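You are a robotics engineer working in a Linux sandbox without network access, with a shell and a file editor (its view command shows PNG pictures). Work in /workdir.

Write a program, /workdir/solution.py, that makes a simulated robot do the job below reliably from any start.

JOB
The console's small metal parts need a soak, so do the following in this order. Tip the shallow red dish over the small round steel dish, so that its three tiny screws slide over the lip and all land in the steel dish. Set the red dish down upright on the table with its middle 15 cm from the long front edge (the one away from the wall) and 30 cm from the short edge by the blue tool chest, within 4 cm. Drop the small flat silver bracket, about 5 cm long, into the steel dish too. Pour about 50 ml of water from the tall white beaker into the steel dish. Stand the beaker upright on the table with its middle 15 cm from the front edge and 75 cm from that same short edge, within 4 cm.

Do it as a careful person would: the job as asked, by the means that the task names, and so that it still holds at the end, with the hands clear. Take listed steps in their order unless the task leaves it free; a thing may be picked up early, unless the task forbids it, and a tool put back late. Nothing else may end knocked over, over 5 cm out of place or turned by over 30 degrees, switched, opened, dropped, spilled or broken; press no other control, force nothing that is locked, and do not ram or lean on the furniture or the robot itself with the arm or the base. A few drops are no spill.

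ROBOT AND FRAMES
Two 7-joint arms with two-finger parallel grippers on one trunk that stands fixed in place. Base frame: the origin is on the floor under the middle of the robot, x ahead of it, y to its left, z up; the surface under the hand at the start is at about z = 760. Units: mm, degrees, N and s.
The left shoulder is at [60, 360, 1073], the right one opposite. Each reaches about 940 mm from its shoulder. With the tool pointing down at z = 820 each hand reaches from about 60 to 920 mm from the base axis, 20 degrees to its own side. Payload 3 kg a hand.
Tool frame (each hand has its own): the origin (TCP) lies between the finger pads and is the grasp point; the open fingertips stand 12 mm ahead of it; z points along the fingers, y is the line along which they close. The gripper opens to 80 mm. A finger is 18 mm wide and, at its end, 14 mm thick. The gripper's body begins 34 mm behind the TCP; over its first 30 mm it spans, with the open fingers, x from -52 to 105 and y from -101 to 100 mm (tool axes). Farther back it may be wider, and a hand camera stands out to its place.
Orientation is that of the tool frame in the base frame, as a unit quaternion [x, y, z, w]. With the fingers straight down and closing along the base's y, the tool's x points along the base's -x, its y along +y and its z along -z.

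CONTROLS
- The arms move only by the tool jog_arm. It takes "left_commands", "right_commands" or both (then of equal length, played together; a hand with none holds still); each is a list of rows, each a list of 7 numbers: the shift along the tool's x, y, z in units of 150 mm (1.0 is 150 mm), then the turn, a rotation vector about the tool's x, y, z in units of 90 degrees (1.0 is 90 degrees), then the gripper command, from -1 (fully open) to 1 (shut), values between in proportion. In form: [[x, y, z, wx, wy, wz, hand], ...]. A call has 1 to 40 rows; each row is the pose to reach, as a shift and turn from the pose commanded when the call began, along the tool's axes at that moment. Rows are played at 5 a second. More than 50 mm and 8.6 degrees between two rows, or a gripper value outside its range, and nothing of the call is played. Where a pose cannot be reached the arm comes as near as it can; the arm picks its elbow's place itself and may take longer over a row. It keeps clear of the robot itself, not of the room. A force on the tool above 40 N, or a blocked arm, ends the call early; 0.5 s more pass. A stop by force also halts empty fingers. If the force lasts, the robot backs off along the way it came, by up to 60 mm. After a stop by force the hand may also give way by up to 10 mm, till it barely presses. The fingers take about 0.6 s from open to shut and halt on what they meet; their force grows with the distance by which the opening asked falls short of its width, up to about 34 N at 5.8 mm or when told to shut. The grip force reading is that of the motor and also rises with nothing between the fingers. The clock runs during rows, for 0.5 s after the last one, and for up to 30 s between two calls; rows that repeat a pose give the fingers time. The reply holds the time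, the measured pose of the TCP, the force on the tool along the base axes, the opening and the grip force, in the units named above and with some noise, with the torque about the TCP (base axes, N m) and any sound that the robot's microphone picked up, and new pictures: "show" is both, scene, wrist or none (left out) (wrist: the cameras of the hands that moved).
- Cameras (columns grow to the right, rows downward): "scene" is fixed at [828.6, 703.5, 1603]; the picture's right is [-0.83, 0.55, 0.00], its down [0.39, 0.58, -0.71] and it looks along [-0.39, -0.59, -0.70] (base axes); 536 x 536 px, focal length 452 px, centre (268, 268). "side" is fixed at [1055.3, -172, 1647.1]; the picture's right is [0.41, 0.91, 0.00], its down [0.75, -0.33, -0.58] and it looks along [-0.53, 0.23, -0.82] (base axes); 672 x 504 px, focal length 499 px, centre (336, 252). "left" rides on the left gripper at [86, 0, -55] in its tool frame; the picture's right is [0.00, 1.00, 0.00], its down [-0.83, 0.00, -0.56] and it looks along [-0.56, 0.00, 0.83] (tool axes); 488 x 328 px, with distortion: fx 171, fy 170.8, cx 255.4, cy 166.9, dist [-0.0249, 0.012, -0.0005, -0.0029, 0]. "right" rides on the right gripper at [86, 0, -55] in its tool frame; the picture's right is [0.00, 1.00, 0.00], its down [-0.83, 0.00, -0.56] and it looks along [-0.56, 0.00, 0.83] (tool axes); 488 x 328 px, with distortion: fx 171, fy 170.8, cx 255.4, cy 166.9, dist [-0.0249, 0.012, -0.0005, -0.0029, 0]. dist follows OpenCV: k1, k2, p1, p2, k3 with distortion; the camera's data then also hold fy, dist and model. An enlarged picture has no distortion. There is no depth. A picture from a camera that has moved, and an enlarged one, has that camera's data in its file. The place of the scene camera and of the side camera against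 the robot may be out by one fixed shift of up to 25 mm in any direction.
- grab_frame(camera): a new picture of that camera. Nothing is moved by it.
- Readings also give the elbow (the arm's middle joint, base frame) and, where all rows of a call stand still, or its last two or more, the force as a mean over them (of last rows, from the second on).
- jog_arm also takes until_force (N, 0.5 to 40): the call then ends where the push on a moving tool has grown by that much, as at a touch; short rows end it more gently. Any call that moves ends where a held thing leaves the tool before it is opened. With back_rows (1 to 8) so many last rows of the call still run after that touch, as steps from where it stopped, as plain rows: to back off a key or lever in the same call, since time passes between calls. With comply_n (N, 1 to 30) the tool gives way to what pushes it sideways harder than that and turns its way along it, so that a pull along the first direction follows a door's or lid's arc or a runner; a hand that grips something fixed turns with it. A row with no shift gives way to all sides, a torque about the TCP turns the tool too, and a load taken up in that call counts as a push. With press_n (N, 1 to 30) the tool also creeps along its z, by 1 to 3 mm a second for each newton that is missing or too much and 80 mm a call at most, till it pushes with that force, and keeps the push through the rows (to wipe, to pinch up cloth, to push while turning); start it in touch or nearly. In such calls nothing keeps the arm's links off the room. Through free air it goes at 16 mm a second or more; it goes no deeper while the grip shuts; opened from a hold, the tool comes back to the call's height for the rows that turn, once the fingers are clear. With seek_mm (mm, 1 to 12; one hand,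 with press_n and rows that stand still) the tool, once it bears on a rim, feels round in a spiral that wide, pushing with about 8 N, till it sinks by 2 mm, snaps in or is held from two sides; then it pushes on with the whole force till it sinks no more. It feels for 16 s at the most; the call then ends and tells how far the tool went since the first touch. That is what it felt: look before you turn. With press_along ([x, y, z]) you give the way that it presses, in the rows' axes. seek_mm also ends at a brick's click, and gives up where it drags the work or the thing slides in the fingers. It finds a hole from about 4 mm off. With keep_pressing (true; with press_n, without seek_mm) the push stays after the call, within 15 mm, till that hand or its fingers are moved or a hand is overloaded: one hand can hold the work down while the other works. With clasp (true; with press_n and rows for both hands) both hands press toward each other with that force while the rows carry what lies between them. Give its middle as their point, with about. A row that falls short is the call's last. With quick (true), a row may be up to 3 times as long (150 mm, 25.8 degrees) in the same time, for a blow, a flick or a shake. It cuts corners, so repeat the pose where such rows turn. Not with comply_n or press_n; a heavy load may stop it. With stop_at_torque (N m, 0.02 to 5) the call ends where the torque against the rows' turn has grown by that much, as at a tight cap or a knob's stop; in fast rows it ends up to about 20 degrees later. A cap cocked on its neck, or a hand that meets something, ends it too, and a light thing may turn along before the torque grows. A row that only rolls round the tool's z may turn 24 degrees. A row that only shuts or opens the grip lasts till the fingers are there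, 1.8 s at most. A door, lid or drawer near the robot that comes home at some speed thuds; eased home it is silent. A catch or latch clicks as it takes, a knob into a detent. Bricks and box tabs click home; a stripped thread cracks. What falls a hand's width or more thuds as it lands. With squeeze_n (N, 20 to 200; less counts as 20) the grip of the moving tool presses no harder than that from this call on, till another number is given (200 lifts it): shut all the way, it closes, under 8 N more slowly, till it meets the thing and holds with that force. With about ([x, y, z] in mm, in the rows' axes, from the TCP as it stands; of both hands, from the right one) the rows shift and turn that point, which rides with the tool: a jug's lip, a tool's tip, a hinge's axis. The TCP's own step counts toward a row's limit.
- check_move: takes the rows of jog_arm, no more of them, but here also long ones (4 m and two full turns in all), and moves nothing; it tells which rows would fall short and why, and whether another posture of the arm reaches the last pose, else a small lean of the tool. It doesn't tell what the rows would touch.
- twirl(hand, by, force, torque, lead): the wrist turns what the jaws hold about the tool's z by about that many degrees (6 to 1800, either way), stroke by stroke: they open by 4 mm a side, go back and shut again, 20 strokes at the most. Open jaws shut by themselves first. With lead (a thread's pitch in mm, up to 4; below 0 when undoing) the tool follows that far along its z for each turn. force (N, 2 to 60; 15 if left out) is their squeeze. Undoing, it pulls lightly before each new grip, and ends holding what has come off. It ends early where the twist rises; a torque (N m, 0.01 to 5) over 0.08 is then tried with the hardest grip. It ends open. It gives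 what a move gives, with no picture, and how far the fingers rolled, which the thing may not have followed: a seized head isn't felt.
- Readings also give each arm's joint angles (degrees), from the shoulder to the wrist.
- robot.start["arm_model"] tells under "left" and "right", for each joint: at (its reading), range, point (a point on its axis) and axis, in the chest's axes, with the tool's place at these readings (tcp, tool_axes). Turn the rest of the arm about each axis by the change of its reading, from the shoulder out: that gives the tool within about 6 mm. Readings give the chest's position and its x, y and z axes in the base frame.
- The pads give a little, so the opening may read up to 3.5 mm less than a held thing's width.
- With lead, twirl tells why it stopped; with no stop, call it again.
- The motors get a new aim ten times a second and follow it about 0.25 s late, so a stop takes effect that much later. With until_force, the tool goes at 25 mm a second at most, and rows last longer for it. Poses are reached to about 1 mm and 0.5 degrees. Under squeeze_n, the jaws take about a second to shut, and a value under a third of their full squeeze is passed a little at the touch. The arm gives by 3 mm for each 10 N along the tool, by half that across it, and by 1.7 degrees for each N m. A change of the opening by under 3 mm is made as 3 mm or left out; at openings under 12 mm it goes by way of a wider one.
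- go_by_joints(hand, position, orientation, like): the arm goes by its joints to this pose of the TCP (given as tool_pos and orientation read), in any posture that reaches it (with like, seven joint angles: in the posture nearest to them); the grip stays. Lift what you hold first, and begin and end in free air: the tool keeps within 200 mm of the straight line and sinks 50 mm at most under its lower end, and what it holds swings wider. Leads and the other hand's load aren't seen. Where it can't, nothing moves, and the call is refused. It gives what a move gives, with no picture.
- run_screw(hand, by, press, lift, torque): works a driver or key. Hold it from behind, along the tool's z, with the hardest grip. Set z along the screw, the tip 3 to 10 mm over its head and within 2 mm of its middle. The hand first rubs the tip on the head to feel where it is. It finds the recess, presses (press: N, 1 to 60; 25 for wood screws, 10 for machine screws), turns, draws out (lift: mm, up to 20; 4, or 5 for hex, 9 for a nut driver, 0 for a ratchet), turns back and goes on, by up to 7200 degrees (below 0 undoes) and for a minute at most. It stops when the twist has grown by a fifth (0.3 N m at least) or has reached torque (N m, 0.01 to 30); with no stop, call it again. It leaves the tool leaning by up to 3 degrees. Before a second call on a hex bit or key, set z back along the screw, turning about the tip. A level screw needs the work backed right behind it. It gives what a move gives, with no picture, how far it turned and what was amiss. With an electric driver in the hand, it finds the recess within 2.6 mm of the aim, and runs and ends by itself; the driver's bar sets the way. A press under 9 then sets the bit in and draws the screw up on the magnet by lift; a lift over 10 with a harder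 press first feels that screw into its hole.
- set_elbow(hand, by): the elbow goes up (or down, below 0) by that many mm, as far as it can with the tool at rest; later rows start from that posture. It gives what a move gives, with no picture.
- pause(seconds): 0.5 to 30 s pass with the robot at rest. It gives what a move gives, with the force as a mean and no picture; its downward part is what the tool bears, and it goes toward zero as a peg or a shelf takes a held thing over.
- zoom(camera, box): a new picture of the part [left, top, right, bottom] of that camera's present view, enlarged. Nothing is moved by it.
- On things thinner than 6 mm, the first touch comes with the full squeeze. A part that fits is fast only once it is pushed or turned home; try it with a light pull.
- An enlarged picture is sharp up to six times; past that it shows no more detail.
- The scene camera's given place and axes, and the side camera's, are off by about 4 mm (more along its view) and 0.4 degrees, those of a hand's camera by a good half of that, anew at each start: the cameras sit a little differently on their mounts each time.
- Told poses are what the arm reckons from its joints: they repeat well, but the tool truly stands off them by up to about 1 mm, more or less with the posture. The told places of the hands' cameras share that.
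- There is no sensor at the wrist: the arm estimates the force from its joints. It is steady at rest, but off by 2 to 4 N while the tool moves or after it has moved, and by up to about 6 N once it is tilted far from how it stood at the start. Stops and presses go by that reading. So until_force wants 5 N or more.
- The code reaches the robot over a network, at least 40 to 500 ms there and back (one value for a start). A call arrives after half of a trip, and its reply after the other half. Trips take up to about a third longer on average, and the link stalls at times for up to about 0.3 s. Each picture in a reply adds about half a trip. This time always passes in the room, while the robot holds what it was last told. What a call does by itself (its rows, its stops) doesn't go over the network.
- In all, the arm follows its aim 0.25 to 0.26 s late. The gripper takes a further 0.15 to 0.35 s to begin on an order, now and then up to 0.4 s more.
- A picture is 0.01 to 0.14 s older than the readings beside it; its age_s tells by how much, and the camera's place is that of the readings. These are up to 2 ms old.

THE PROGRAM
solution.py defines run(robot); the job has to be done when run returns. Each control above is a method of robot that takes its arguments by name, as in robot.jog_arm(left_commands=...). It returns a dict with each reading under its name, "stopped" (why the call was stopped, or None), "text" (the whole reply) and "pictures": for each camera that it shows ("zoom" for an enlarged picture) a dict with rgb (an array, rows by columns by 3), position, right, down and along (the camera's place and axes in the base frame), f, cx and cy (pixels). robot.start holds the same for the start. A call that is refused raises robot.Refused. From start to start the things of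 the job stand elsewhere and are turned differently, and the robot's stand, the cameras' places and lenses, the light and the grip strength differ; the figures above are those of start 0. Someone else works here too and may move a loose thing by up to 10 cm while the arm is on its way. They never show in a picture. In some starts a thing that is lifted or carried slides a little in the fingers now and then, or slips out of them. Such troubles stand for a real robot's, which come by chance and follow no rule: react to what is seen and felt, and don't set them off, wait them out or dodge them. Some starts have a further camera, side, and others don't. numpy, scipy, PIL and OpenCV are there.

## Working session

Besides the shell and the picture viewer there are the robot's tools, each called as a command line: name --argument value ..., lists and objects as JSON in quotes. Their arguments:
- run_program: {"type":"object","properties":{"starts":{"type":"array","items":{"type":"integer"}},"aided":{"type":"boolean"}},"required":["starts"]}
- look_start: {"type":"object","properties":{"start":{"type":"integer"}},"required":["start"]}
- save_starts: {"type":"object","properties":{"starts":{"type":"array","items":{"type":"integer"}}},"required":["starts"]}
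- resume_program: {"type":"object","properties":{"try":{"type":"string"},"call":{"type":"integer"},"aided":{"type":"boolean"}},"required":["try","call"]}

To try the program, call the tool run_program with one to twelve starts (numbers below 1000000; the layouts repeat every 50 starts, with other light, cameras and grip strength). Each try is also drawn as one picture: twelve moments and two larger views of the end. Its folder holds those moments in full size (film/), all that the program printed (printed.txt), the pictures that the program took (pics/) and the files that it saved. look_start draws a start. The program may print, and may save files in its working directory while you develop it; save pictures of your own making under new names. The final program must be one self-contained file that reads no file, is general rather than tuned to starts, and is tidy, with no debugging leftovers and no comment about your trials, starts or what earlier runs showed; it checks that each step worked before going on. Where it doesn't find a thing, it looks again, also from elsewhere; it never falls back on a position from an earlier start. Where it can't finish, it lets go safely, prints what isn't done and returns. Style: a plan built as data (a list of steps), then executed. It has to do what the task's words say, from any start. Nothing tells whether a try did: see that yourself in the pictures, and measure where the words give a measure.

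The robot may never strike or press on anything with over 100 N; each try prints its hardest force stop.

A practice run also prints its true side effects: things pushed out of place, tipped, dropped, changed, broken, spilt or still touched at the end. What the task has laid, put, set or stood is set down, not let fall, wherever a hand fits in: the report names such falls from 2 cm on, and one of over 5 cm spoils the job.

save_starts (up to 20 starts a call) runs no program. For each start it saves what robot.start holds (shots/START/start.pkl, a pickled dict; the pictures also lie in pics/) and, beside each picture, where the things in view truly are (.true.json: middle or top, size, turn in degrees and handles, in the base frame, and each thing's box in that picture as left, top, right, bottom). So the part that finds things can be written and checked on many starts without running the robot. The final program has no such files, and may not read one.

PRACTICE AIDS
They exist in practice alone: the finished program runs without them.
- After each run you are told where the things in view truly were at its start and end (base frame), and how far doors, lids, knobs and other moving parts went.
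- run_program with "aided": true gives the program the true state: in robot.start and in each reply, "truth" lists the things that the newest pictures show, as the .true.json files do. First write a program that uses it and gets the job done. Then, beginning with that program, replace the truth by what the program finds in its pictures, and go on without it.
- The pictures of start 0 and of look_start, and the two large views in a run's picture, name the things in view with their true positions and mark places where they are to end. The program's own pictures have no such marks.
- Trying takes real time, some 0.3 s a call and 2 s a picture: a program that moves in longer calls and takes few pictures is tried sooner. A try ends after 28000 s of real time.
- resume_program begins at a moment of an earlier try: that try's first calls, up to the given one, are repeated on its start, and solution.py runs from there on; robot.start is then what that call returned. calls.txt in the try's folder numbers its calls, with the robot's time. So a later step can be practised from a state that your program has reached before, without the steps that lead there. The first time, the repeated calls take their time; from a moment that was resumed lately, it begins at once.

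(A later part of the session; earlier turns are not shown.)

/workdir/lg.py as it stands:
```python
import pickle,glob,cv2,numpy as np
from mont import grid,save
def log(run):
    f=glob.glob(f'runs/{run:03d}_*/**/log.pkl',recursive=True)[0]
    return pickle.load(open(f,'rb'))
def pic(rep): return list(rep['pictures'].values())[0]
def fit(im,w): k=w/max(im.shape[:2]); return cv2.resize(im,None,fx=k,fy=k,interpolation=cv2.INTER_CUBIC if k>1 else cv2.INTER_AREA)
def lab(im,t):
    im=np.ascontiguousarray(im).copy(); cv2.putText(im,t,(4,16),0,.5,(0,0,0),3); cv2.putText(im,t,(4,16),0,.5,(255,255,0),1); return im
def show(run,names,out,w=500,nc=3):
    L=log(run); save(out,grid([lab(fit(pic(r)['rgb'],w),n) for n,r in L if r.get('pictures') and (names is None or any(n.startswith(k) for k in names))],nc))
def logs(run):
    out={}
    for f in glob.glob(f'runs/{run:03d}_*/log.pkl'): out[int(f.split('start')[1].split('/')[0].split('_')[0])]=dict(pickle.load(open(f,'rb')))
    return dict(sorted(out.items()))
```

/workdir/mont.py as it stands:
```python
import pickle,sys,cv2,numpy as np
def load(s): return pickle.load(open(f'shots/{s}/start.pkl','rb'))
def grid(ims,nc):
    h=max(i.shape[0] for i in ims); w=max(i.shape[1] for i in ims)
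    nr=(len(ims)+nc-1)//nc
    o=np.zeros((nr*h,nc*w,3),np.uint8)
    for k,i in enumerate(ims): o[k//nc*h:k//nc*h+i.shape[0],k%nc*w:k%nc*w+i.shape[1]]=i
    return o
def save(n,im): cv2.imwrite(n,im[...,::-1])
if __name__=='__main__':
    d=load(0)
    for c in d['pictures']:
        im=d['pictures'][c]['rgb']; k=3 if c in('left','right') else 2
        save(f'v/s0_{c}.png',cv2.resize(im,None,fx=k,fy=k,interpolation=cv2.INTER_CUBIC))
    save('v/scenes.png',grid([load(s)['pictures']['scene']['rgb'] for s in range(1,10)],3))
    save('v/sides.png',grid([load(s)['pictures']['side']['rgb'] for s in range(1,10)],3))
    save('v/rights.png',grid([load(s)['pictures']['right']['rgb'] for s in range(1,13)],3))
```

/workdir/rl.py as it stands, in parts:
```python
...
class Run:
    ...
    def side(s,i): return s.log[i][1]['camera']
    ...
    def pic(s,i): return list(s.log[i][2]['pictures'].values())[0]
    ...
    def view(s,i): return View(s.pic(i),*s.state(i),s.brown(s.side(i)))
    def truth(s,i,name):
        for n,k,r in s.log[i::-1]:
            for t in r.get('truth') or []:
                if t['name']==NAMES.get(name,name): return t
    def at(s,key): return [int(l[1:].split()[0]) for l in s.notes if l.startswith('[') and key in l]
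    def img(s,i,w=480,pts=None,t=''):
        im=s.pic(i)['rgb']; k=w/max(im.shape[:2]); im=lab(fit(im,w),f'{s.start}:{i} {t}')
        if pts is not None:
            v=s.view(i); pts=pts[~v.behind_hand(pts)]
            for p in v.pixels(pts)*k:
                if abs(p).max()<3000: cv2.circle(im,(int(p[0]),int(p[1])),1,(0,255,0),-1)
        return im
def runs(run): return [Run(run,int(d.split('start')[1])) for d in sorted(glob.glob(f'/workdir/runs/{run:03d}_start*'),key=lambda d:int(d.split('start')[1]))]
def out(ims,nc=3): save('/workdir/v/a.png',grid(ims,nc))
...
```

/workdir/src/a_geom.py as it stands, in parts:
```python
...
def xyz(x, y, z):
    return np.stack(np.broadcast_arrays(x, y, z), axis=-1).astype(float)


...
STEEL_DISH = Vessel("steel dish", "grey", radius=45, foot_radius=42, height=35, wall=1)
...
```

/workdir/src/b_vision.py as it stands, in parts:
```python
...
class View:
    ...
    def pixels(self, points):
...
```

```bash
cd /workdir && cat src/a_geom.py src/c_hand.py; cat rl.py; cat sm.sh mk.sh fin.sh
```

```text
"""Put the console's screws and bracket into the steel dish and add 50 ml of water.

The job is the list PLAN at the end of this file. Lengths are in mm, angles in
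degrees, and poses are 4 x 4 matrices in the robot's base frame.
"""
import re
from collections import namedtuple
from contextlib import suppress
from dataclasses import dataclass
from functools import partial
from itertools import product
from operator import attrgetter

import cv2
import numpy as np
from numpy.lib.stride_tricks import sliding_window_view
from numpy.linalg import inv, norm
from scipy import ndimage, optimize
from scipy.spatial.transform import Rotation

TABLE_Z = 760.0


class Setback(Exception):
    """A step did not work this time and may be tried again."""


class OutOfReach(Setback):
    """A hand has no way to where it is wanted."""


class Missing(Setback):
    """A thing is nowhere near where it was last seen."""


# ---------------------------------------------------------------- geometry

def shift(x, y, z):
    pose = np.eye(4)
    pose[:3, 3] = x, y, z
    return pose


def turn(axis, angle):
    pose = np.eye(4)
    pose[:3, :3] = Rotation.from_euler(axis, angle, degrees=True).as_matrix()
    return pose


DOWN = turn("y", 180)


def raised(pose, by):
    return shift(0, 0, by) @ pose


def at_height(pose, z):
    return raised(pose, z - pose[2, 3])


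def moved(pose, points):
    return np.asarray(points, float) @ pose[:3, :3].T + pose[:3, 3]


def xyz(x, y, z):
    return np.stack(np.broadcast_arrays(x, y, z), axis=-1).astype(float)


def around(radius, angle, z=0.0):
    return xyz(radius * np.cos(np.radians(angle)), radius * np.sin(np.radians(angle)), z)


def rotation_between(a, b):
    """The rotation vector that turns pose a into pose b, in a's axes."""
    return Rotation.from_matrix(a[:3, :3].T @ b[:3, :3]).as_rotvec(degrees=True)


def apart(a, b):
    """Distance and angle between two poses."""
    return norm(a[:3, 3] - b[:3, 3]), norm(rotation_between(a, b))


def blend(a, b, share):
    pose = shift(*(a[:3, 3] + share * (b[:3, 3] - a[:3, 3])))
    part = Rotation.from_rotvec(share * rotation_between(a, b), degrees=True)
    pose[:3, :3] = a[:3, :3] @ part.as_matrix()
    return pose


def stepped(start, poses, step, swing):
    """The way from start through the poses, in steps of at most step mm and swing degrees."""
    way = []
    for a, b in zip([start, *poses], poses):
        distance, angle = apart(a, b)
        count = max(1, int(np.ceil(max(distance / step, angle / swing))))
        way += [blend(a, b, (k + 1) / count) for k in range(count)]
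    return way


def standing(pose, thing):
    """The thing upright on the table under the pose."""
    heading = 0 if isinstance(thing, Vessel) else np.degrees(np.arctan2(pose[1, 0], pose[0, 0]))
    return shift(*pose[:2, 3], TABLE_Z + thing.height) @ turn("z", heading)


def gap(a, b):
    """The level distance between two poses."""
    return norm(a[:2, 3] - b[:2, 3])


def tilt_of(pose):
    return np.degrees(np.arccos(np.clip(pose[2, 2], -1, 1)))


def box_points(*spans):
    """Points on the faces of a box, given by its spans along x, y and z."""
    axes = [np.linspace(low, high, 2 + int((high - low) / 12)) for low, high in spans]
    points = np.array(list(product(*axes)))
    return points[(points[..., None] == spans).any(axis=(1, 2))]


# ---------------------------------------------------------------- the things

@dataclass(frozen=True)
class Vessel:
    """A round vessel. Its frame lies in the middle of its rim, with z up."""
    name: str
    colour: str
    radius: float
    foot_radius: float
    height: float
    wall: float

    @property
    def flare(self):
        return np.degrees(np.arctan2(self.radius - self.foot_radius, self.height))

    @property
    def deep(self):
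        return self.height > self.radius

    def outer(self, depth):
        return self.radius - (self.radius - self.foot_radius) * depth / self.height

    def inner(self, depth):
        return self.outer(depth) - self.wall

    def outline(self):
        depth = np.linspace(0, self.height, 3 + int(self.height / 10))[:, None]
        return around(self.outer(depth), np.arange(0, 360, 15), -depth).reshape(-1, 3)

    def volume(self, level, tilt=0.0):
        """Millilitres under a surface that meets the wall's low side level mm under the rim."""
        depth = np.linspace(level, self.height - self.wall, 500)
        radius = self.inner(depth)
        chord = self.inner(level) - (depth - level) / max(np.tan(np.radians(tilt)), 1e-9)
        half = np.arccos(np.clip(chord / radius, -1, 1))
        area = radius ** 2 * (half - np.sin(2 * half) / 2)
        return area.mean() * (depth[-1] - depth[0]) / 1000

    def brim_tilt(self, millilitres):
        """The tilt at which so much water just reaches the lip."""
        tilts = np.arange(88, 0, -0.5)
        return np.interp(millilitres, [self.volume(0, tilt) for tilt in tilts], tilts)


@dataclass(frozen=True)
class Plate:
    """A small flat part. Its frame lies in the middle of its top, with x along it."""
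    name: str
    length: float
    width: float
    height: float
    deep = False

    def outline(self):
        x, y = self.length / 2, self.width / 2
        return box_points((-x, x), (-y, y), (-self.height, 0))


RED_DISH = Vessel("red dish", "red", radius=42, foot_radius=34.3, height=19, wall=1.6)
STEEL_DISH = Vessel("steel dish", "grey", radius=45, foot_radius=42, height=35, wall=1)
BEAKER = Vessel("beaker", "grey", radius=48, foot_radius=44.3, height=130, wall=2.2)
BRACKET = Plate("bracket", length=44, width=14, height=10)




# ---------------------------------------------------------------- the hands

CAMERA = shift(86, 0, -55)
HAND_BODY = np.vstack([
    box_points((-26, 26), (-101, 101), (-100, -35)),    # gripper
    box_points((-52, -26), (-20, 20), (-100, -35)),     # its connector
    box_points((26, 105), (-22, 22), (-110, -46)),      # camera
    *(around(radius, np.arange(0, 360, 6), z)           # wrist links, to whichever side they stand
      for radius, z in product((50, 70, 90, 110, 130), (-155, -205, -255))),
])
REST_POSTURE = [-15, -27, 0, 136, 0, 71, -100]          # joint angles, with the elbow up


def camera_at(eye, heading, pitch):
    """The tool pose that puts its camera at eye; with more pitch it looks more steeply down."""
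    return shift(*eye) @ turn("z", heading) @ DOWN @ turn("y", pitch) @ inv(CAMERA)


class Hand:
    """One arm with its gripper and camera.

    pose is what the tool was last told and seat the pose of its load in the tool frame.
    slid is how far the load has slid in the fingers, and brown how this camera shows the table.
    """

    def __init__(self, robot, side):
        self.robot, self.side, self.reply = robot, side, robot.start
        self.outward = 1 if side == "left" else -1
        self.shoulder = np.array([60, 360 * self.outward, 1073])
        self.rest = shift(450, 480 * self.outward, 1140) @ turn("z", -85 * self.outward) @ DOWN
        self.pose = self.measured()
        self.aperture = 80.0
        self.camera_offset, self.brown = np.zeros(3), np.zeros(3)
        self.load = self.seat = self.slid = None

    def reading(self, name):
        return self.reply[f"{self.side}_{name}"]

    def measured(self):
        pose = shift(*self.reading("tool_pos"))
        pose[:3, :3] = Rotation.from_quat(self.reading("orientation")).as_matrix()
        return pose

    def hull(self, aperture=None):
        """Points on the hand and its load in the tool frame."""
        half = (aperture or self.reading("opening")) / 2
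        parts = [HAND_BODY, box_points((-9, 9), (-half - 14, half + 14), (-20, 12)),
                 box_points((-10, 10), (-half - 24, half + 24), (-35, -20))]
        if self.load:
            parts.append(moved(self.seat, self.load.outline()))
        return np.vstack(parts)

    def strain(self, pose):
        """By how many mm the pose stretches or folds the arm beyond what is easy."""
        x, y, z = moved(inv(pose), self.shoulder)
        stretch = np.hypot(np.hypot(x, y) - 88, z + 207)
        wrist = moved(pose, (0, 0, -207)) - self.shoulder
        return np.inf if stretch > 725 else max(stretch - 670, 340 - norm(wrist[:2]), 0)

    def wrist_bend(self, pose):
        """About the angle between forearm and tool; a nearly straight wrist locks up."""
        x, y, z = moved(pose, (0, 0, -207)) - self.shoulder
        out = np.hypot(x, y) - 60
        slope = np.arccos(min(np.hypot(out, z) / 720, 1)) - np.arctan2(z, out) + 0.1
        forearm = around(np.cos(slope), np.degrees(np.arctan2(y, x)), -np.sin(slope))
        return np.degrees(np.arccos(np.clip(forearm @ pose[:3, 2], -1, 1)))

    def commands(self, way):
        rows, last = [], np.zeros(3)
        for pose in way:
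            short = rotation_between(self.pose, pose)
            long = short * (1 - 360 / max(norm(short), 1e-9))
            last = short if norm(short - last) <= norm(long - last) else long
            offset = moved(inv(self.pose), pose[:3, 3])
            rows.append(np.r_[offset / 150, last / 90, 1 - self.aperture / 40].tolist())
        return {f"{self.side}_commands": rows}

    def first_miss(self, way):
        """The index of the first pose of the way that the arm falls short of, or None."""
        try:
            text = self.robot.check_move(**self.commands(way))["text"]
        except self.robot.Refused:
            return 0
        if "every row is in reach" in text:
            return None
        return min(map(int, re.findall(r"rows? (\d+)", text)), default=1) - 1

    def play(self, rows, **options):
        """Go through the poses at five a second; returns why the arm stopped early, or None."""
        for first in range(0, len(rows), 40):
            part = rows[first:first + 40]
            self.reply = self.robot.jog_arm(**self.commands(part), **options)
            distance, angle = apart(part[-1], self.measured())
            on_track = not self.reply["stopped"] and distance < 4 and angle < 1.5
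            if not on_track and not self.reply["stopped"]: note("OFFTRACK", distance, angle)
            self.pose = blend(part[-1], self.measured(), 0.3 if on_track else 1)
            if self.reply["stopped"]:
                break
        if self.load and self.reading("opening") < 0.8:
            raise Setback(f"the {self.load.name} left the fingers")
        return self.reply["stopped"]

    def pace(self):
        """The mm and degrees per row at which the hand travels."""
        return (24, 7) if self.load else (40, 8)

    def move(self, *poses, step=40.0, swing=8.0):
        stopped = self.play(stepped(self.pose, poses, step, swing))
        if stopped or apart(self.pose, poses[-1])[0] > 8:
            raise Setback(stopped or f"the {self.side} hand was held back")

    def feel(self, pose):
        """Move gently until something is touched; returns how far the pose is then still away."""
        for force in (6, 8):
            self.play(stepped(self.pose, [pose], 4, 2), until_force=force)
            if apart(self.pose, pose)[0] < 4:
                break
        return apart(self.pose, pose)[0]

    def grip(self, aperture):
        """Set the fingers; returns their opening."""
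        self.aperture = aperture
        if self.play([self.pose] * 3):
            self.play([raised(self.pose, 1)] * 3)
        return self.reading("opening")

    def twisted(self):
        """Whether the upper arm has rolled far round, as it may bit by bit."""
        return abs(self.reading("joint angles")[2]) > 60

    def raise_elbow(self):
        with suppress(self.robot.Refused):
            self.reply = self.robot.set_elbow(hand=self.side, by=300)
            self.pose = self.measured()

    def swing_to_rest(self):
        """Go by the joints, which undoes any twist of the arm."""
        self.reply = self.robot.go_by_joints(
            hand=self.side, position=self.rest[:3, 3].tolist(), like=REST_POSTURE,
            orientation=Rotation.from_matrix(self.rest[:3, :3]).as_quat().tolist())
        self.pose = self.measured()

    def open_wide(self):
        if self.aperture < 80:
            self.grip(80)

    def view_of(self, picture):
        view = View(picture, self.measured(), self.reading("opening"), self.brown)
        return view.corrected(self.camera_offset)

    def look(self):
        return self.view_of(self.robot.grab_frame(camera=self.side)["pictures"][self.side])

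    def learn_brown(self):
        """Take what mostly shows under the hand as the table top."""
        view = self.look()
        below = view.read("tone", Patch.about(self.pose, 130, 5.0).points(TABLE_Z))
        self.brown = view.brown + np.nanmedian(below, axis=(0, 1))

    def zoom(self, view, points):
        """An enlarged view of where the points lie in this camera's present view."""
        where = view.pixels(points)
        low = np.clip(where.min(axis=0) - 8, 0, view.size - 30)
        high = np.clip(where.max(axis=0) + 8, low + 30, view.size)
        reply = self.robot.zoom(camera=self.side, box=np.r_[low, high].astype(int).tolist())
        return self.view_of(reply["pictures"]["zoom"])

    def follow_slide(self):
        """Move the seat with a vessel that has slid along the pads."""
        out = -self.seat[:3, 2] * (1, 0, 1)
        out /= norm(out)
        slide = rim_slide(self.look(), self.load, self.seat, out)
        if slide > 4:
            self.seat = shift(*out * slide) @ self.seat
            self.slid += slide
        note("seat", slide, "SLID" * int(slide > 4), error(self.load, self.measured() @ self.seat), self.reading("opening"))


# ---------------------------------------------------------------- the bench

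Option = namedtuple("Option", "cost way choice", defaults=[None])

# Ways to hold a camera over a thing: cost, pitch, and how far it stands back.
STEEP = ((0, 18, 0), (10, 35, 10), (40, 5, 40), (140, -5, 140), (260, -15, 260))
ASLANT = ((0, -5, 140), (20, 25, 140), (120, -15, 260))
OVER_RIM = ((0, 0, 85), (15, 15, 85), (30, 30, 85))


def spot(thing):
    return spot_vessel if isinstance(thing, Vessel) else spot_plate


class Bench:
    """What is known of the table and the things on it, and the hands' ways among them."""

    def __init__(self, robot):
        self.hands = {side: Hand(robot, side) for side in ("right", "left")}
        self.patch = Patch(*WORKSPACE, 5.0)
        self.relief = np.full((self.patch.x.size, self.patch.y.size), 200.0)
        self.table = None
        self.things = [STEEL_DISH, BEAKER, RED_DISH, BRACKET]
        self.places = {}
        self.failed_poses = []
        self.surveys = 0
        self.screws = self.parts = self.water = None

    def other(self, hand):
        return next(other for other in self.hands.values() if other is not hand)

    def on_table(self, points, margin=55):
        return (moved(inv(self.table), points)[..., :2] > margin).all(axis=-1)

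    def footprint(self, thing, extra):
        local = moved(inv(self.places[thing]), self.patch.points(TABLE_Z))
        x, y, _ = np.moveaxis(abs(local), -1, 0)
        if isinstance(thing, Vessel):
            return np.hypot(x, y) < thing.radius + extra
        return (x < thing.length / 2 + extra) & (y < thing.width / 2 + extra)

    def heights(self, leave_out=None):
        things = self.places.keys() - {leave_out}
        return np.max([self.relief, *(self.footprint(one, 1) * one.height for one in things)], axis=0)

    def cover(self, margin):
        """The heights above which a point keeps about so far from everything."""
        disc = np.hypot(*self.patch.offsets(margin)) <= margin + 1
        return TABLE_Z + max(0.6 * margin, 6) + ndimage.grey_dilation(self.heights(), footprint=disc)

    def lift_needed(self, cover, hull, pose):
        """By how much the pose has to rise for the hull to be above the cover."""
        points = moved(pose, hull)
        return (cover[self.patch.cells(points)] - points[:, 2]).max()

    def room(self, leave_out=None):
        """For cubic cells over the table, the distance from what stands on it; negative inside."""
        cell = self.patch.cell
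        solid = self.heights(leave_out)[..., None] > np.arange(cell / 2, 250, cell)
        outside, inside = (ndimage.distance_transform_edt(part) for part in (~solid, solid))
        return cell * np.where(solid, 0.5 - inside, outside - 0.5)

    def clearance(self, room, hull, poses):
        points = np.vstack([moved(pose, hull) for pose in poses])
        first = self.patch.x[0, 0], self.patch.y[0, 0], TABLE_Z + self.patch.cell / 2
        cells = (points - first).T / self.patch.cell
        return ndimage.map_coordinates(room, cells, order=1, mode="nearest").min()

    def awkwardness(self, hand, room, hull, poses):
        """A cost that grows as the poses crowd the clutter, strain the arm or have failed before."""
        clearance = self.clearance(room, hull, poses)
        crowding = 5 * np.exp(-clearance / 8) if clearance > -7 else np.inf
        failures = sum(max(apart(poses[-1], failed)) < 25 for failed in self.failed_poses)
        strain = max(map(hand.strain, poses)) / 30 + apart(poses[0], DOWN)[1] / 90
        return crowding + strain + 3 * failures ** 2

    def routes(self, hand, goal, near_cover, cover):
        """Ways to the goal, best first, that rise where the covers ask for it.

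        An empty hand stays high and a load stays low. near_cover holds close to the two ends.
        """
        start, hull = hand.pose, hand.hull()
        level = (min if hand.load else max)(start[2, 3], goal[2, 3])
        ends = at_height(start, level), at_height(goal, level)
        across = np.cross((0, 0, 1), goal[:3, 3] - start[:3, 3]) / max(gap(start, goal), 1)
        spins = (0, 180) if apart(start, goal)[1] > 80 else (0,)
        shares = (0.1, 0.5, 0.9) if hand.load else (0.5,)
        found = []
        for aside, ahead, turned, spin in product((0, 70, -70, 140, -140), shares, shares, spins):
            via = shift(*aside * across) @ blend(*ends, ahead)
            via[:3, :3] = (turn("z", spin) @ blend(*ends, turned))[:3, :3]
            track = stepped(ends[0], [ends[0], via, ends[1]], *hand.pace())
            lifts = [self.lift_needed(near_cover if min(gap(pose, end) for end in ends) < 50 else cover,
                                      hull, pose) for pose in track]
            lifts = ndimage.maximum_filter1d(np.maximum(lifts, 0), 3)
            cost = lifts.max() + lifts.sum() / 10 + 2 * len(track) + abs(aside) / 10
            cost += apart(via, DOWN)[1] / 10 + hand.strain(via)
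            if hand.load and not self.on_table((via @ hand.seat)[:3, 3]):
                cost += 200
            found.append(Option(cost, [*map(raised, track, lifts), goal]))
        return [option.way for option in sorted(found, key=attrgetter("cost"))]

    def approach(self, hand, options):
        """Go to the first pose of the cheapest option whose way is in reach; returns its choice."""
        covers = [self.cover(margin) for margin in ((0, 15) if hand.load else (25, 25))]
        feasible = [option for option in options if np.isfinite(option.cost)]
        for option in sorted(feasible, key=attrgetter("cost"))[:60]:
            for route in self.routes(hand, option.way[0], *covers)[:4]:
                samples = route[::-1 - len(route) // 24][::-1]
                miss = hand.first_miss(samples + option.way[1:])
                if miss is None:
                    if any(o.cost < option.cost for o in feasible): note("  rank", sum(o.cost < option.cost for o in feasible), option.cost, min(o.cost for o in feasible))
                    if hand.load: note("  route", [int(p[2, 3] - route[-1][2, 3]) for p in route])
                    step, swing = hand.pace()
                    hand.move(*route, step=1.2 * step, swing=1.05 * swing)
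                    return option.choice
                if miss >= len(samples):
                    break
        note("  no way", hand.side, len(feasible))
        raise OutOfReach(f"the {hand.side} hand finds no clear way within its reach")

    def withdraw(self, hand):
        """Take an empty hand to its rest, from where it overlooks the middle of the table."""
        if apart(hand.pose, hand.rest)[0] > 10:
            try:
                self.approach(hand, [Option(0, [hand.rest])])
            except OutOfReach:    # a joint is at its end
                hand.play(stepped(hand.pose, [at_height(hand.pose, hand.rest[2, 3])], *hand.pace()))
                hand.swing_to_rest()
            hand.open_wide()
            if abs(np.subtract(hand.reading("joint angles"), REST_POSTURE)).max() > 40:
                note("untwist", hand.side, hand.reading("joint angles"))
                with suppress(hand.robot.Refused):
                    hand.swing_to_rest()

    def send(self, hand, options_for):
        """Approach with an empty hand or, if it can't, with the other: that hand and its choice."""
        self.withdraw(self.other(hand))
        if hand.twisted():
            self.withdraw(hand)
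        try:
            return hand, self.approach(hand, options_for(hand))
        except OutOfReach:
            self.withdraw(hand)
            hand = self.other(hand)
            return hand, self.approach(hand, options_for(hand))

    def allowed(self, thing, patch):
        """The cells where the thing may be: on the table and not where another vessel is."""
        free = self.on_table(patch.points(TABLE_Z), 10)
        for other in self.places.keys() - {thing}:
            if isinstance(other, Vessel):
                free &= patch.distances(self.places[other]) > other.radius
        return free

    def unobstructed(self, view, looker):
        """The view without the loads and the other hand."""
        view.blank_out(moved(self.other(looker).pose, HAND_BODY[HAND_BODY[:, 2] > -120]))
        for hand in self.hands.values():
            if hand.load:
                view.blank_out(moved(hand.pose @ hand.seat, hand.load.outline() * 1.05))
        return view

    def sight(self, hand, thing, reach=25):
        """Look, without moving, within reach of the thing's last place: the close view, or None."""
        wide = self.unobstructed(hand.look(), hand)
        last = self.places[thing]
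        patch = Patch.about(last, reach + 70, 2.0)
        allowed = self.allowed(thing, patch) & (patch.distances(last) < reach)
        score, pose = spot(thing)([wide], patch, allowed, thing)
        if score < 0.05:
            note("sight", hand.side, thing.name, score, "NONE")
            return None
        close = hand.zoom(wide, moved(pose, around(52, np.arange(0, 360, 30))))
        close = self.unobstructed(close, hand)
        if isinstance(thing, Vessel):
            middle, score = fit_rim(close, thing, shift, pose[:3, 3])
            scale = (pose[2, 3] - close.eye[2]) / (middle[2] - close.eye[2])
            pose = shift(*close.eye + scale * (middle - close.eye))
            found = score > 0.5 and abs(pose[2, 3] - middle[2]) < 20
        else:
            patch = Patch.about(pose, 55, 0.5)
            score, pose = spot_plate([close], patch, patch.distances(pose) < 14, thing, fine=True)
            if apart(pose, last)[1] > 90:
                pose = pose @ turn("z", 180)
            found = score > 0.3
        note("sight", hand.side, thing.name, score, middle[2] - pose[2, 3] if isinstance(thing, Vessel) else "", pose[:2, 3], error(thing, pose), "" if found else "NONE")
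        if not found:
            return None
        self.places[thing] = pose
        return close

    def confirm(self, hand, thing):
        """Make sure with either camera that the thing has stayed put; returns where it shows."""
        place = self.places[thing]
        for looker in (hand, self.other(hand)):
            if self.sight(looker, thing):
                shown, self.places[thing] = self.places[thing], place
                if max(apart(shown, place)) < 13:
                    return shown
        raise Setback(f"the {thing.name} is no longer at its place")

    def lookouts(self, thing, height, stances, hand, headings=range(-90, 91, 30)):
        """Poses that look at the thing from that height, or higher where clutter is in the way."""
        place, cover, hull = self.places[thing][:3, 3], self.cover(25), hand.hull(80)
        for heading, (cost, pitch, back) in product(headings, stances):
            pose = camera_at(place + around(-back, heading, height), heading, pitch)
            pose = raised(pose, max(self.lift_needed(cover, hull, pose), 0))
            yield Option(cost + hand.strain(pose) + apart(hand.pose, pose)[1] / 5, [pose], heading)

    def inspect(self, hand, thing):
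        """The close view of the thing from above; failing that, from higher up and from aside."""
        for height, stances in ((230, STEEP), (360, STEEP), (260, ASLANT)):
            hand, _ = self.send(hand, partial(self.lookouts, thing, height, stances))
            view = self.sight(hand, thing) or self.sight(hand, thing, reach=0.6 * height)
            if view:
                return view
        raise Missing(f"the {thing.name} is not to be seen")
import pickle,glob,sys,time
from lg import fit,lab
from mont import grid,save
exec(''.join(open(f).read() for f in sorted(glob.glob('/workdir/src/*.py'))))
np.set_printoptions(precision=1,suppress=True,linewidth=200)
def note(*a): pass
def error(*a): return ''
NAMES={RED_DISH:'screw dish',STEEL_DISH:'steel rinse dish',BEAKER:'water beaker',BRACKET:'drive bracket'}
class Run:
    def __init__(s,run,start=None):
        s.dir=glob.glob(f'/workdir/runs/{run:03d}_start{"*" if start is None else start}')[0]
        s.log,s.stash=pickle.load(open(s.dir+'/log.pkl','rb')); s.notes=open(s.dir+'/notes.txt').read().split('\n')
        s.start=int(s.dir.split('start')[1])
    def side(s,i): return s.log[i][1]['camera']
    def state(s,i,side=None):
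        side=side or s.side(i)
        for n,k,r in s.log[i::-1]:
            if side+'_tool_pos' in r:
                T=shift(*r[side+'_tool_pos']); T[:3,:3]=Rotation.from_quat(r[side+'_orientation']).as_matrix(); return T,r[side+'_opening']
    def pic(s,i): return list(s.log[i][2]['pictures'].values())[0]
    def brown(s,side):
        if not hasattr(s,'b'+side):
            i=next(i for i,(n,k,r) in enumerate(s.log) if n=='grab_frame' and k['camera']==side)
            v=View(s.pic(i),*s.state(i),np.zeros(3)); setattr(s,'b'+side,np.nanmedian(v.read('tone',Patch.about(v.tool,130,5.).points(760)),axis=(0,1)))
        return getattr(s,'b'+side)
    def view(s,i): return View(s.pic(i),*s.state(i),s.brown(s.side(i)))
    def truth(s,i,name):
        for n,k,r in s.log[i::-1]:
            for t in r.get('truth') or []:
                if t['name']==NAMES.get(name,name): return t
    def at(s,key): return [int(l[1:].split()[0]) for l in s.notes if l.startswith('[') and key in l]
    def img(s,i,w=480,pts=None,t=''):
        im=s.pic(i)['rgb']; k=w/max(im.shape[:2]); im=lab(fit(im,w),f'{s.start}:{i} {t}')
        if pts is not None:
            v=s.view(i); pts=pts[~v.behind_hand(pts)]
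            for p in v.pixels(pts)*k:
                if abs(p).max()<3000: cv2.circle(im,(int(p[0]),int(p[1])),1,(0,255,0),-1)
        return im
def runs(run): return [Run(run,int(d.split('start')[1])) for d in sorted(glob.glob(f'/workdir/runs/{run:03d}_start*'),key=lambda d:int(d.split('start')[1]))]
def out(ims,nc=3): save('/workdir/v/a.png',grid(ims,nc))
def drawH(H,t=''):
    im=cv2.resize(cv2.applyColorMap(np.uint8(H*1.27),cv2.COLORMAP_TURBO)[...,::-1],None,fx=4,fy=4,interpolation=0).copy()
    for i in range(2,H.shape[0],5):
        for j in range(5,H.shape[1],7):
            if H[i,j]>0: cv2.putText(im,str(int(H[i,j])),(j*4-8,i*4+4),0,.33,(255,255,255),1)
    return lab(im,t)
#!/bin/bash
# one-line digest per try
for d in $(ls -d /workdir/runs/$(printf %03d $1)_start* | sort -t t -k3 -n); do echo -n "${d##*start}: "; grep -h "untwist\|SLID\|SETBACK\|POURED\|grasp \|heading\|AREA\|no way\|rank\|OFFTRACK\|SOUND\|REFUSED\|NONE\|Error\|passed its" $d/notes.txt | sed 's/^\[\([0-9]*\) [0-9]*s\] SETBACK/SB@\1/; s/^\[[0-9]* [0-9]*s\] //; s/\([0-9]\)\.[0-9]*/\1/g; s/  */ /g; s/\[ /[/g; s/ \]/]/g; s/ dish//; s/AREA steel /A/; s/AREA red /R/; s/sight left steel 0 NONE/./; s/untwist \(.\).*/U\1/; s/heading /h/; s/grasp right/gR/; s/grasp left/gL/; s/the //g' | cut -c1-60 | tr '\n' ';'; echo; done
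#!/bin/bash
cd /workdir; cat src/*.py dev/wrap.py "$@" > solution.py; python -c "import solution"
#!/bin/bash
# final build: src without the debug lines
cd /workdir; cat src/*.py | grep -Pv '^\s*(if .*: )?(note|stash)\(' | python -c "
import sys,re
print(re.sub(r'\n{4,}','\n\n\n',sys.stdin.read()).rstrip())" > solution.py; python -c "import solution"; grep -n "note(\|stash(\|error(" solution.py; wc solution.py; awk 'length>104' solution.py | head; python -m pyflakes solution.py 2>&1 | head
```

View /workdir/v/a.png

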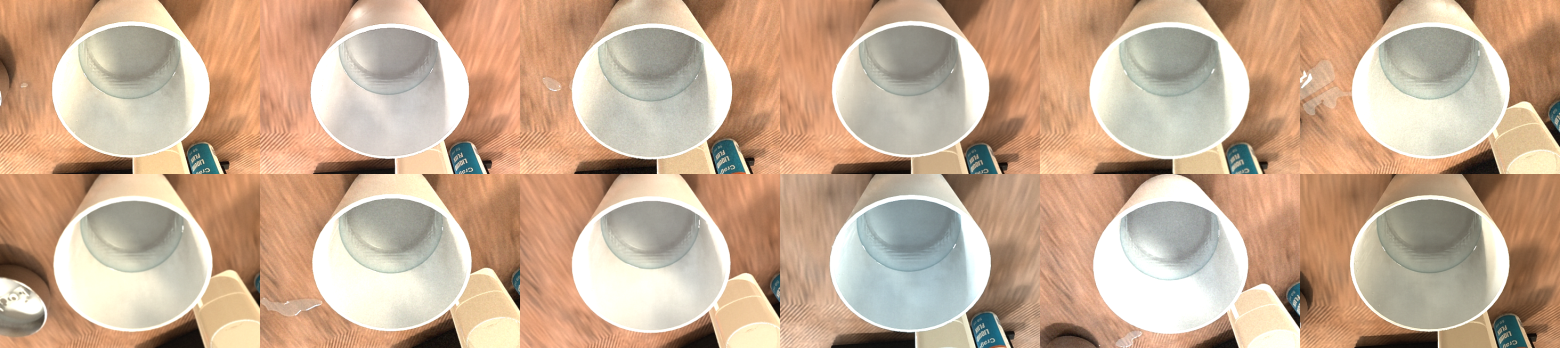

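```bash
cd /workdir && cat t20.py | head -40; ls runs/027_start55 runs/027_start55/film; grep -n "== pour" -A 40 runs/027_start55/notes.txt | cut -c1-200
```

```text
from rl import *
def pv(r,i,g):
    p=dict(r.pic(i)); b=r.brown(r.side(i)).copy()
    if g:
        k=np.exp(g-b[2]); p['rgb']=np.uint8(np.clip((p['rgb']+8.)*k-8,0,255)); b[2]=g
    return View(p,*r.state(i),b)
ims=[]
for r in runs(27)[:8]+[Run(33,s) for s in (59,219,283,285)]:
    o='%d:'%r.start
    for g in (0,3.8,4.85,5.1):
        o+=' |'
        for i in r.at('level')[::2]:
            v=pv(r,i,g); c=r.truth(i,BEAKER)['centre']; m,sc=fit_rim(v,BEAKER,shift,[c[0],c[1],890]); l=water_level(v,BEAKER,shift(*m))
            o+=' %s(%d)'%('%.1f'%l if l else '-',sc*10)
        if g==5.1: ims.append(fit(v.camera['rgb'],260))
        for i,th in zip(np.array(r.at('AREA'))[[0,1,2,-1]],(RED_DISH,RED_DISH,STEEL_DISH,STEEL_DISH)):
            v=pv(r,i,g); c=r.truth(i,th)['centre']; m,sc=fit_rim(v,th,shift,[c[0],c[1],760+th.height]); m=v.eye+(m-v.eye)*(760+th.height-v.eye[2])/(m[2]-v.eye[2])
            o+=' %d%s'%(parts_area(v,th,shift(*m)),'' if sc>.5 else '!')
    print(o)
out(ims,6)
runs/027_start55:
calls.txt
film
film.png
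log.pkl
notes.txt
pics
printed.txt
solution.py

runs/027_start55/film:
00_0s.png
01_18s.png
02_35s.png
03_58s.png
04_76s.png
05_100s.png
06_121s.png
07_149s.png
08_179s.png
09_199s.png
10_240s.png
11_272s.png
54:[161 194s] == pour 50 ml into the steel dish
55-[164 201s] untwist right [31.5, -36.6, -39.9, 134.5, -23.1, 76.4, -81.6]
56-[169 208s] sight left steel dish 0.98 -0.40 [408.  -45.1] err [ 1.   0.9 -0.5] tilt 0/0 
57-[173 211s] sight left beaker 0.97 -0.17 [415.9 198.1] err [0.9 0.1 0. ] tilt 0/0 
58-[173 211s] level 67.59 349.38
59-[177 213s] sight left beaker 0.99 -0.64 [415.6 198.8] err [0.6 0.8 0. ] tilt 0/0 
60-[177 213s] level 67.48 350.04
61-[179 217s] grasp left 75.37 30 [ 0.  -1.6  0. ]
62-[182 219s] sight left beaker 0.99 -0.15 [415.5 198.9] err [0.5 0.9 0. ] tilt 0/0 
63-[185 222s] sight left beaker 0.76 -0.27 [415.6 198.8] err [0.6 0.8 0. ] tilt 0/0 
64-[187 227s] shut 3.80 [415.3 245.  867.8] [-2.6, -0.2, 1.7] [-9.2, -5.2, 28.6, 161.3, 11.0, 23.1, 9.2]
65-[188 227s] seat 0.00 0.24 err [-1.  -2.   0.1] tilt 0/0 3.80
66-[190 228s] seat 0.61 0.24 err [-1.1 -2.2  0.5] tilt 0/1 3.60
67-[191 228s]   route [0, 0, 0, 0, 0, 0, 0, 0]
68-[192 231s] heading -105
69-[193 231s] seat 0.30 0.24 err [-1.6 -1.6  0.3] tilt 0/1 3.80
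70-[196 235s] seat 1.37 0.24 err [-1.1 -1.7 -0.4] tilt 48/48 2.90
71-[197 235s] sight left steel dish 0.01 NONE
72-[199 235s] sight right steel dish 0.99 1.37 [407.1 -46.8] err [ 0.1 -0.8 -0.5] tilt 0/0 
73-[201 240s] tilted 48.46 61.00 [431.4  42.3 905.2] [22.3, 24.9, 33.5, 117.3, -46.3, 84.5, 65.0]
74-[202 240s] seat 1.22 0.24 err [-0.5 -2.2 -0.8] tilt 49/49 2.90
75-[205 244s]   route [0, 0, 0, 0, 0, 0, 0, 0]
76-[207 247s] seat 0.30 0.24 err [-1.  -1.5  1.2] tilt 0/1 2.90
77-[208 249s] STOP stopped in row 4 (left hand): the force on the tool changed by as much as was asked; the commanded pose now li
78-[208 249s] down 2.58 [-1.5, -0.9, -3.4]
79-[215 256s] sight left beaker 0.95 -0.02 [418.5 183.8] err [0.5 0.8 0. ] tilt 0/0 
80-[215 256s] level 75.85 299.81
81-[219 258s] sight left beaker 0.97 -0.16 [418.5 183.9] err [0.5 0.9 0. ] tilt 0/0 
82-[219 258s] level 75.63 301.12
83-[219 258s] POURED 49.25 349.71
84-[219 258s] == stand the beaker on the table
85-[223 260s] sight left beaker 1.00 -0.21 [418.4 183.8] err [0.4 0.8 0. ] tilt 0/0 
86-[223 260s] == see that the red dish is still in place
87-[229 268s] sight right red dish 0.97 0.17 [ 417.7 -271.3] err [ 0.7 -0.3 -0.5] tilt 0/0 
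88-[229 268s] == take the hands away
```

```bash
cd /workdir && cat > t21.py <<'E'
from rl import *
r=Run(27,55)
ims=[]
for i in range(166,229):
    if r.log[i][0] in('grab_frame','zoom') and i in (168,169,193,196,198,199,202,207,214,218,222,228): ims.append(r.img(i,520))
out(ims,3)
E
python t21.py
```

```text
(no output)
```

View /workdir/v/a.png

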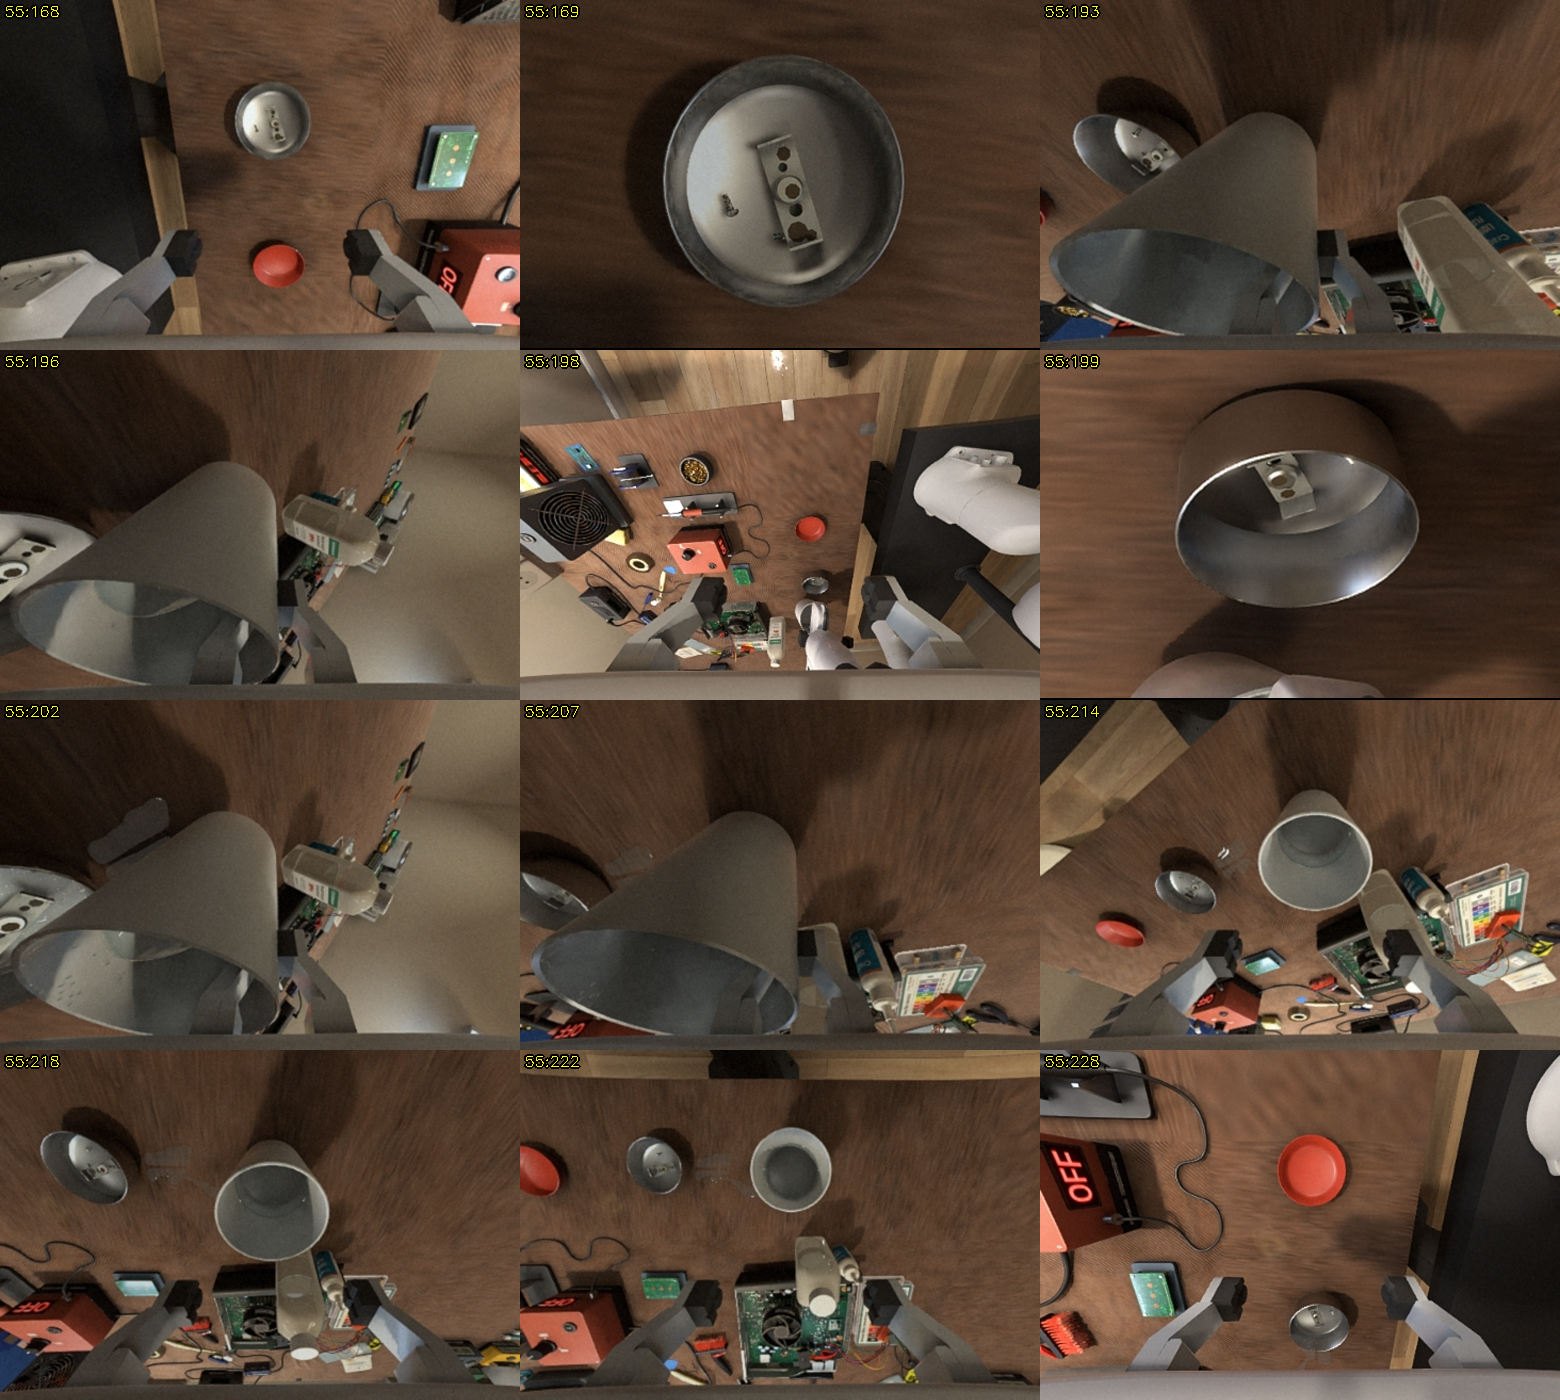

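```bash
cd /workdir && cat > t21.py <<'E'
from rl import *
import sys
L=[]
for n in map(int,sys.argv[1:]):
  for r in runs(n):
    try:
        i=[i for i in r.at('tilted')][-1]+1
        po=[l for l in r.notes if 'POURED' in l][-1].split()
        assert r.log[i][0]=='grab_frame'
    except Exception as e: continue
    v=r.view(i); T=v.tool
    c=r.truth(i,STEEL_DISH)['centre']
    d=T[:2,3]-c[:2]; d/=norm(d)
    a,b=np.meshgrid(np.arange(-50,190,.8),np.arange(-60,60,.8))
    P=xyz(c[0]+a*d[0]+b*d[1],c[1]+a*d[1]-b*d[0],760)
    rows=[]
    js=[j for j in range(i,len(r.log)) if r.log[j][0]=='grab_frame' and r.side(j)==r.side(i)]
    for j in (i,js[-1]):
        v=r.view(j); px=v.pixels(P.reshape(-1,3)).reshape(*P.shape[:2],2).astype(np.float32)
        im=cv2.remap(r.pic(j)['rgb'],px[...,0],px[...,1],cv2.INTER_CUBIC)
        im=np.uint8(np.clip(im*(110/max(np.median(im[...,0]),10)),0,255)); rows.append(im)
    L.append((float(po[-1]),lab(np.vstack(rows),f'{n}/{r.start} {float(po[-1]):.0f} -{float(po[-2]):.0f}')))
L.sort(key=lambda x:x[0])
print([int(x[0]) for x in L])
out([x[1] for x in L],6)
E
python t21.py 25 27 33
```

```text
[296, 312, 313, 320, 325, 325, 326, 327, 329, 332, 337, 343, 348, 349, 360, 361, 364, 364, 365, 366, 373, 374, 374, 379, 391, 400]
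```

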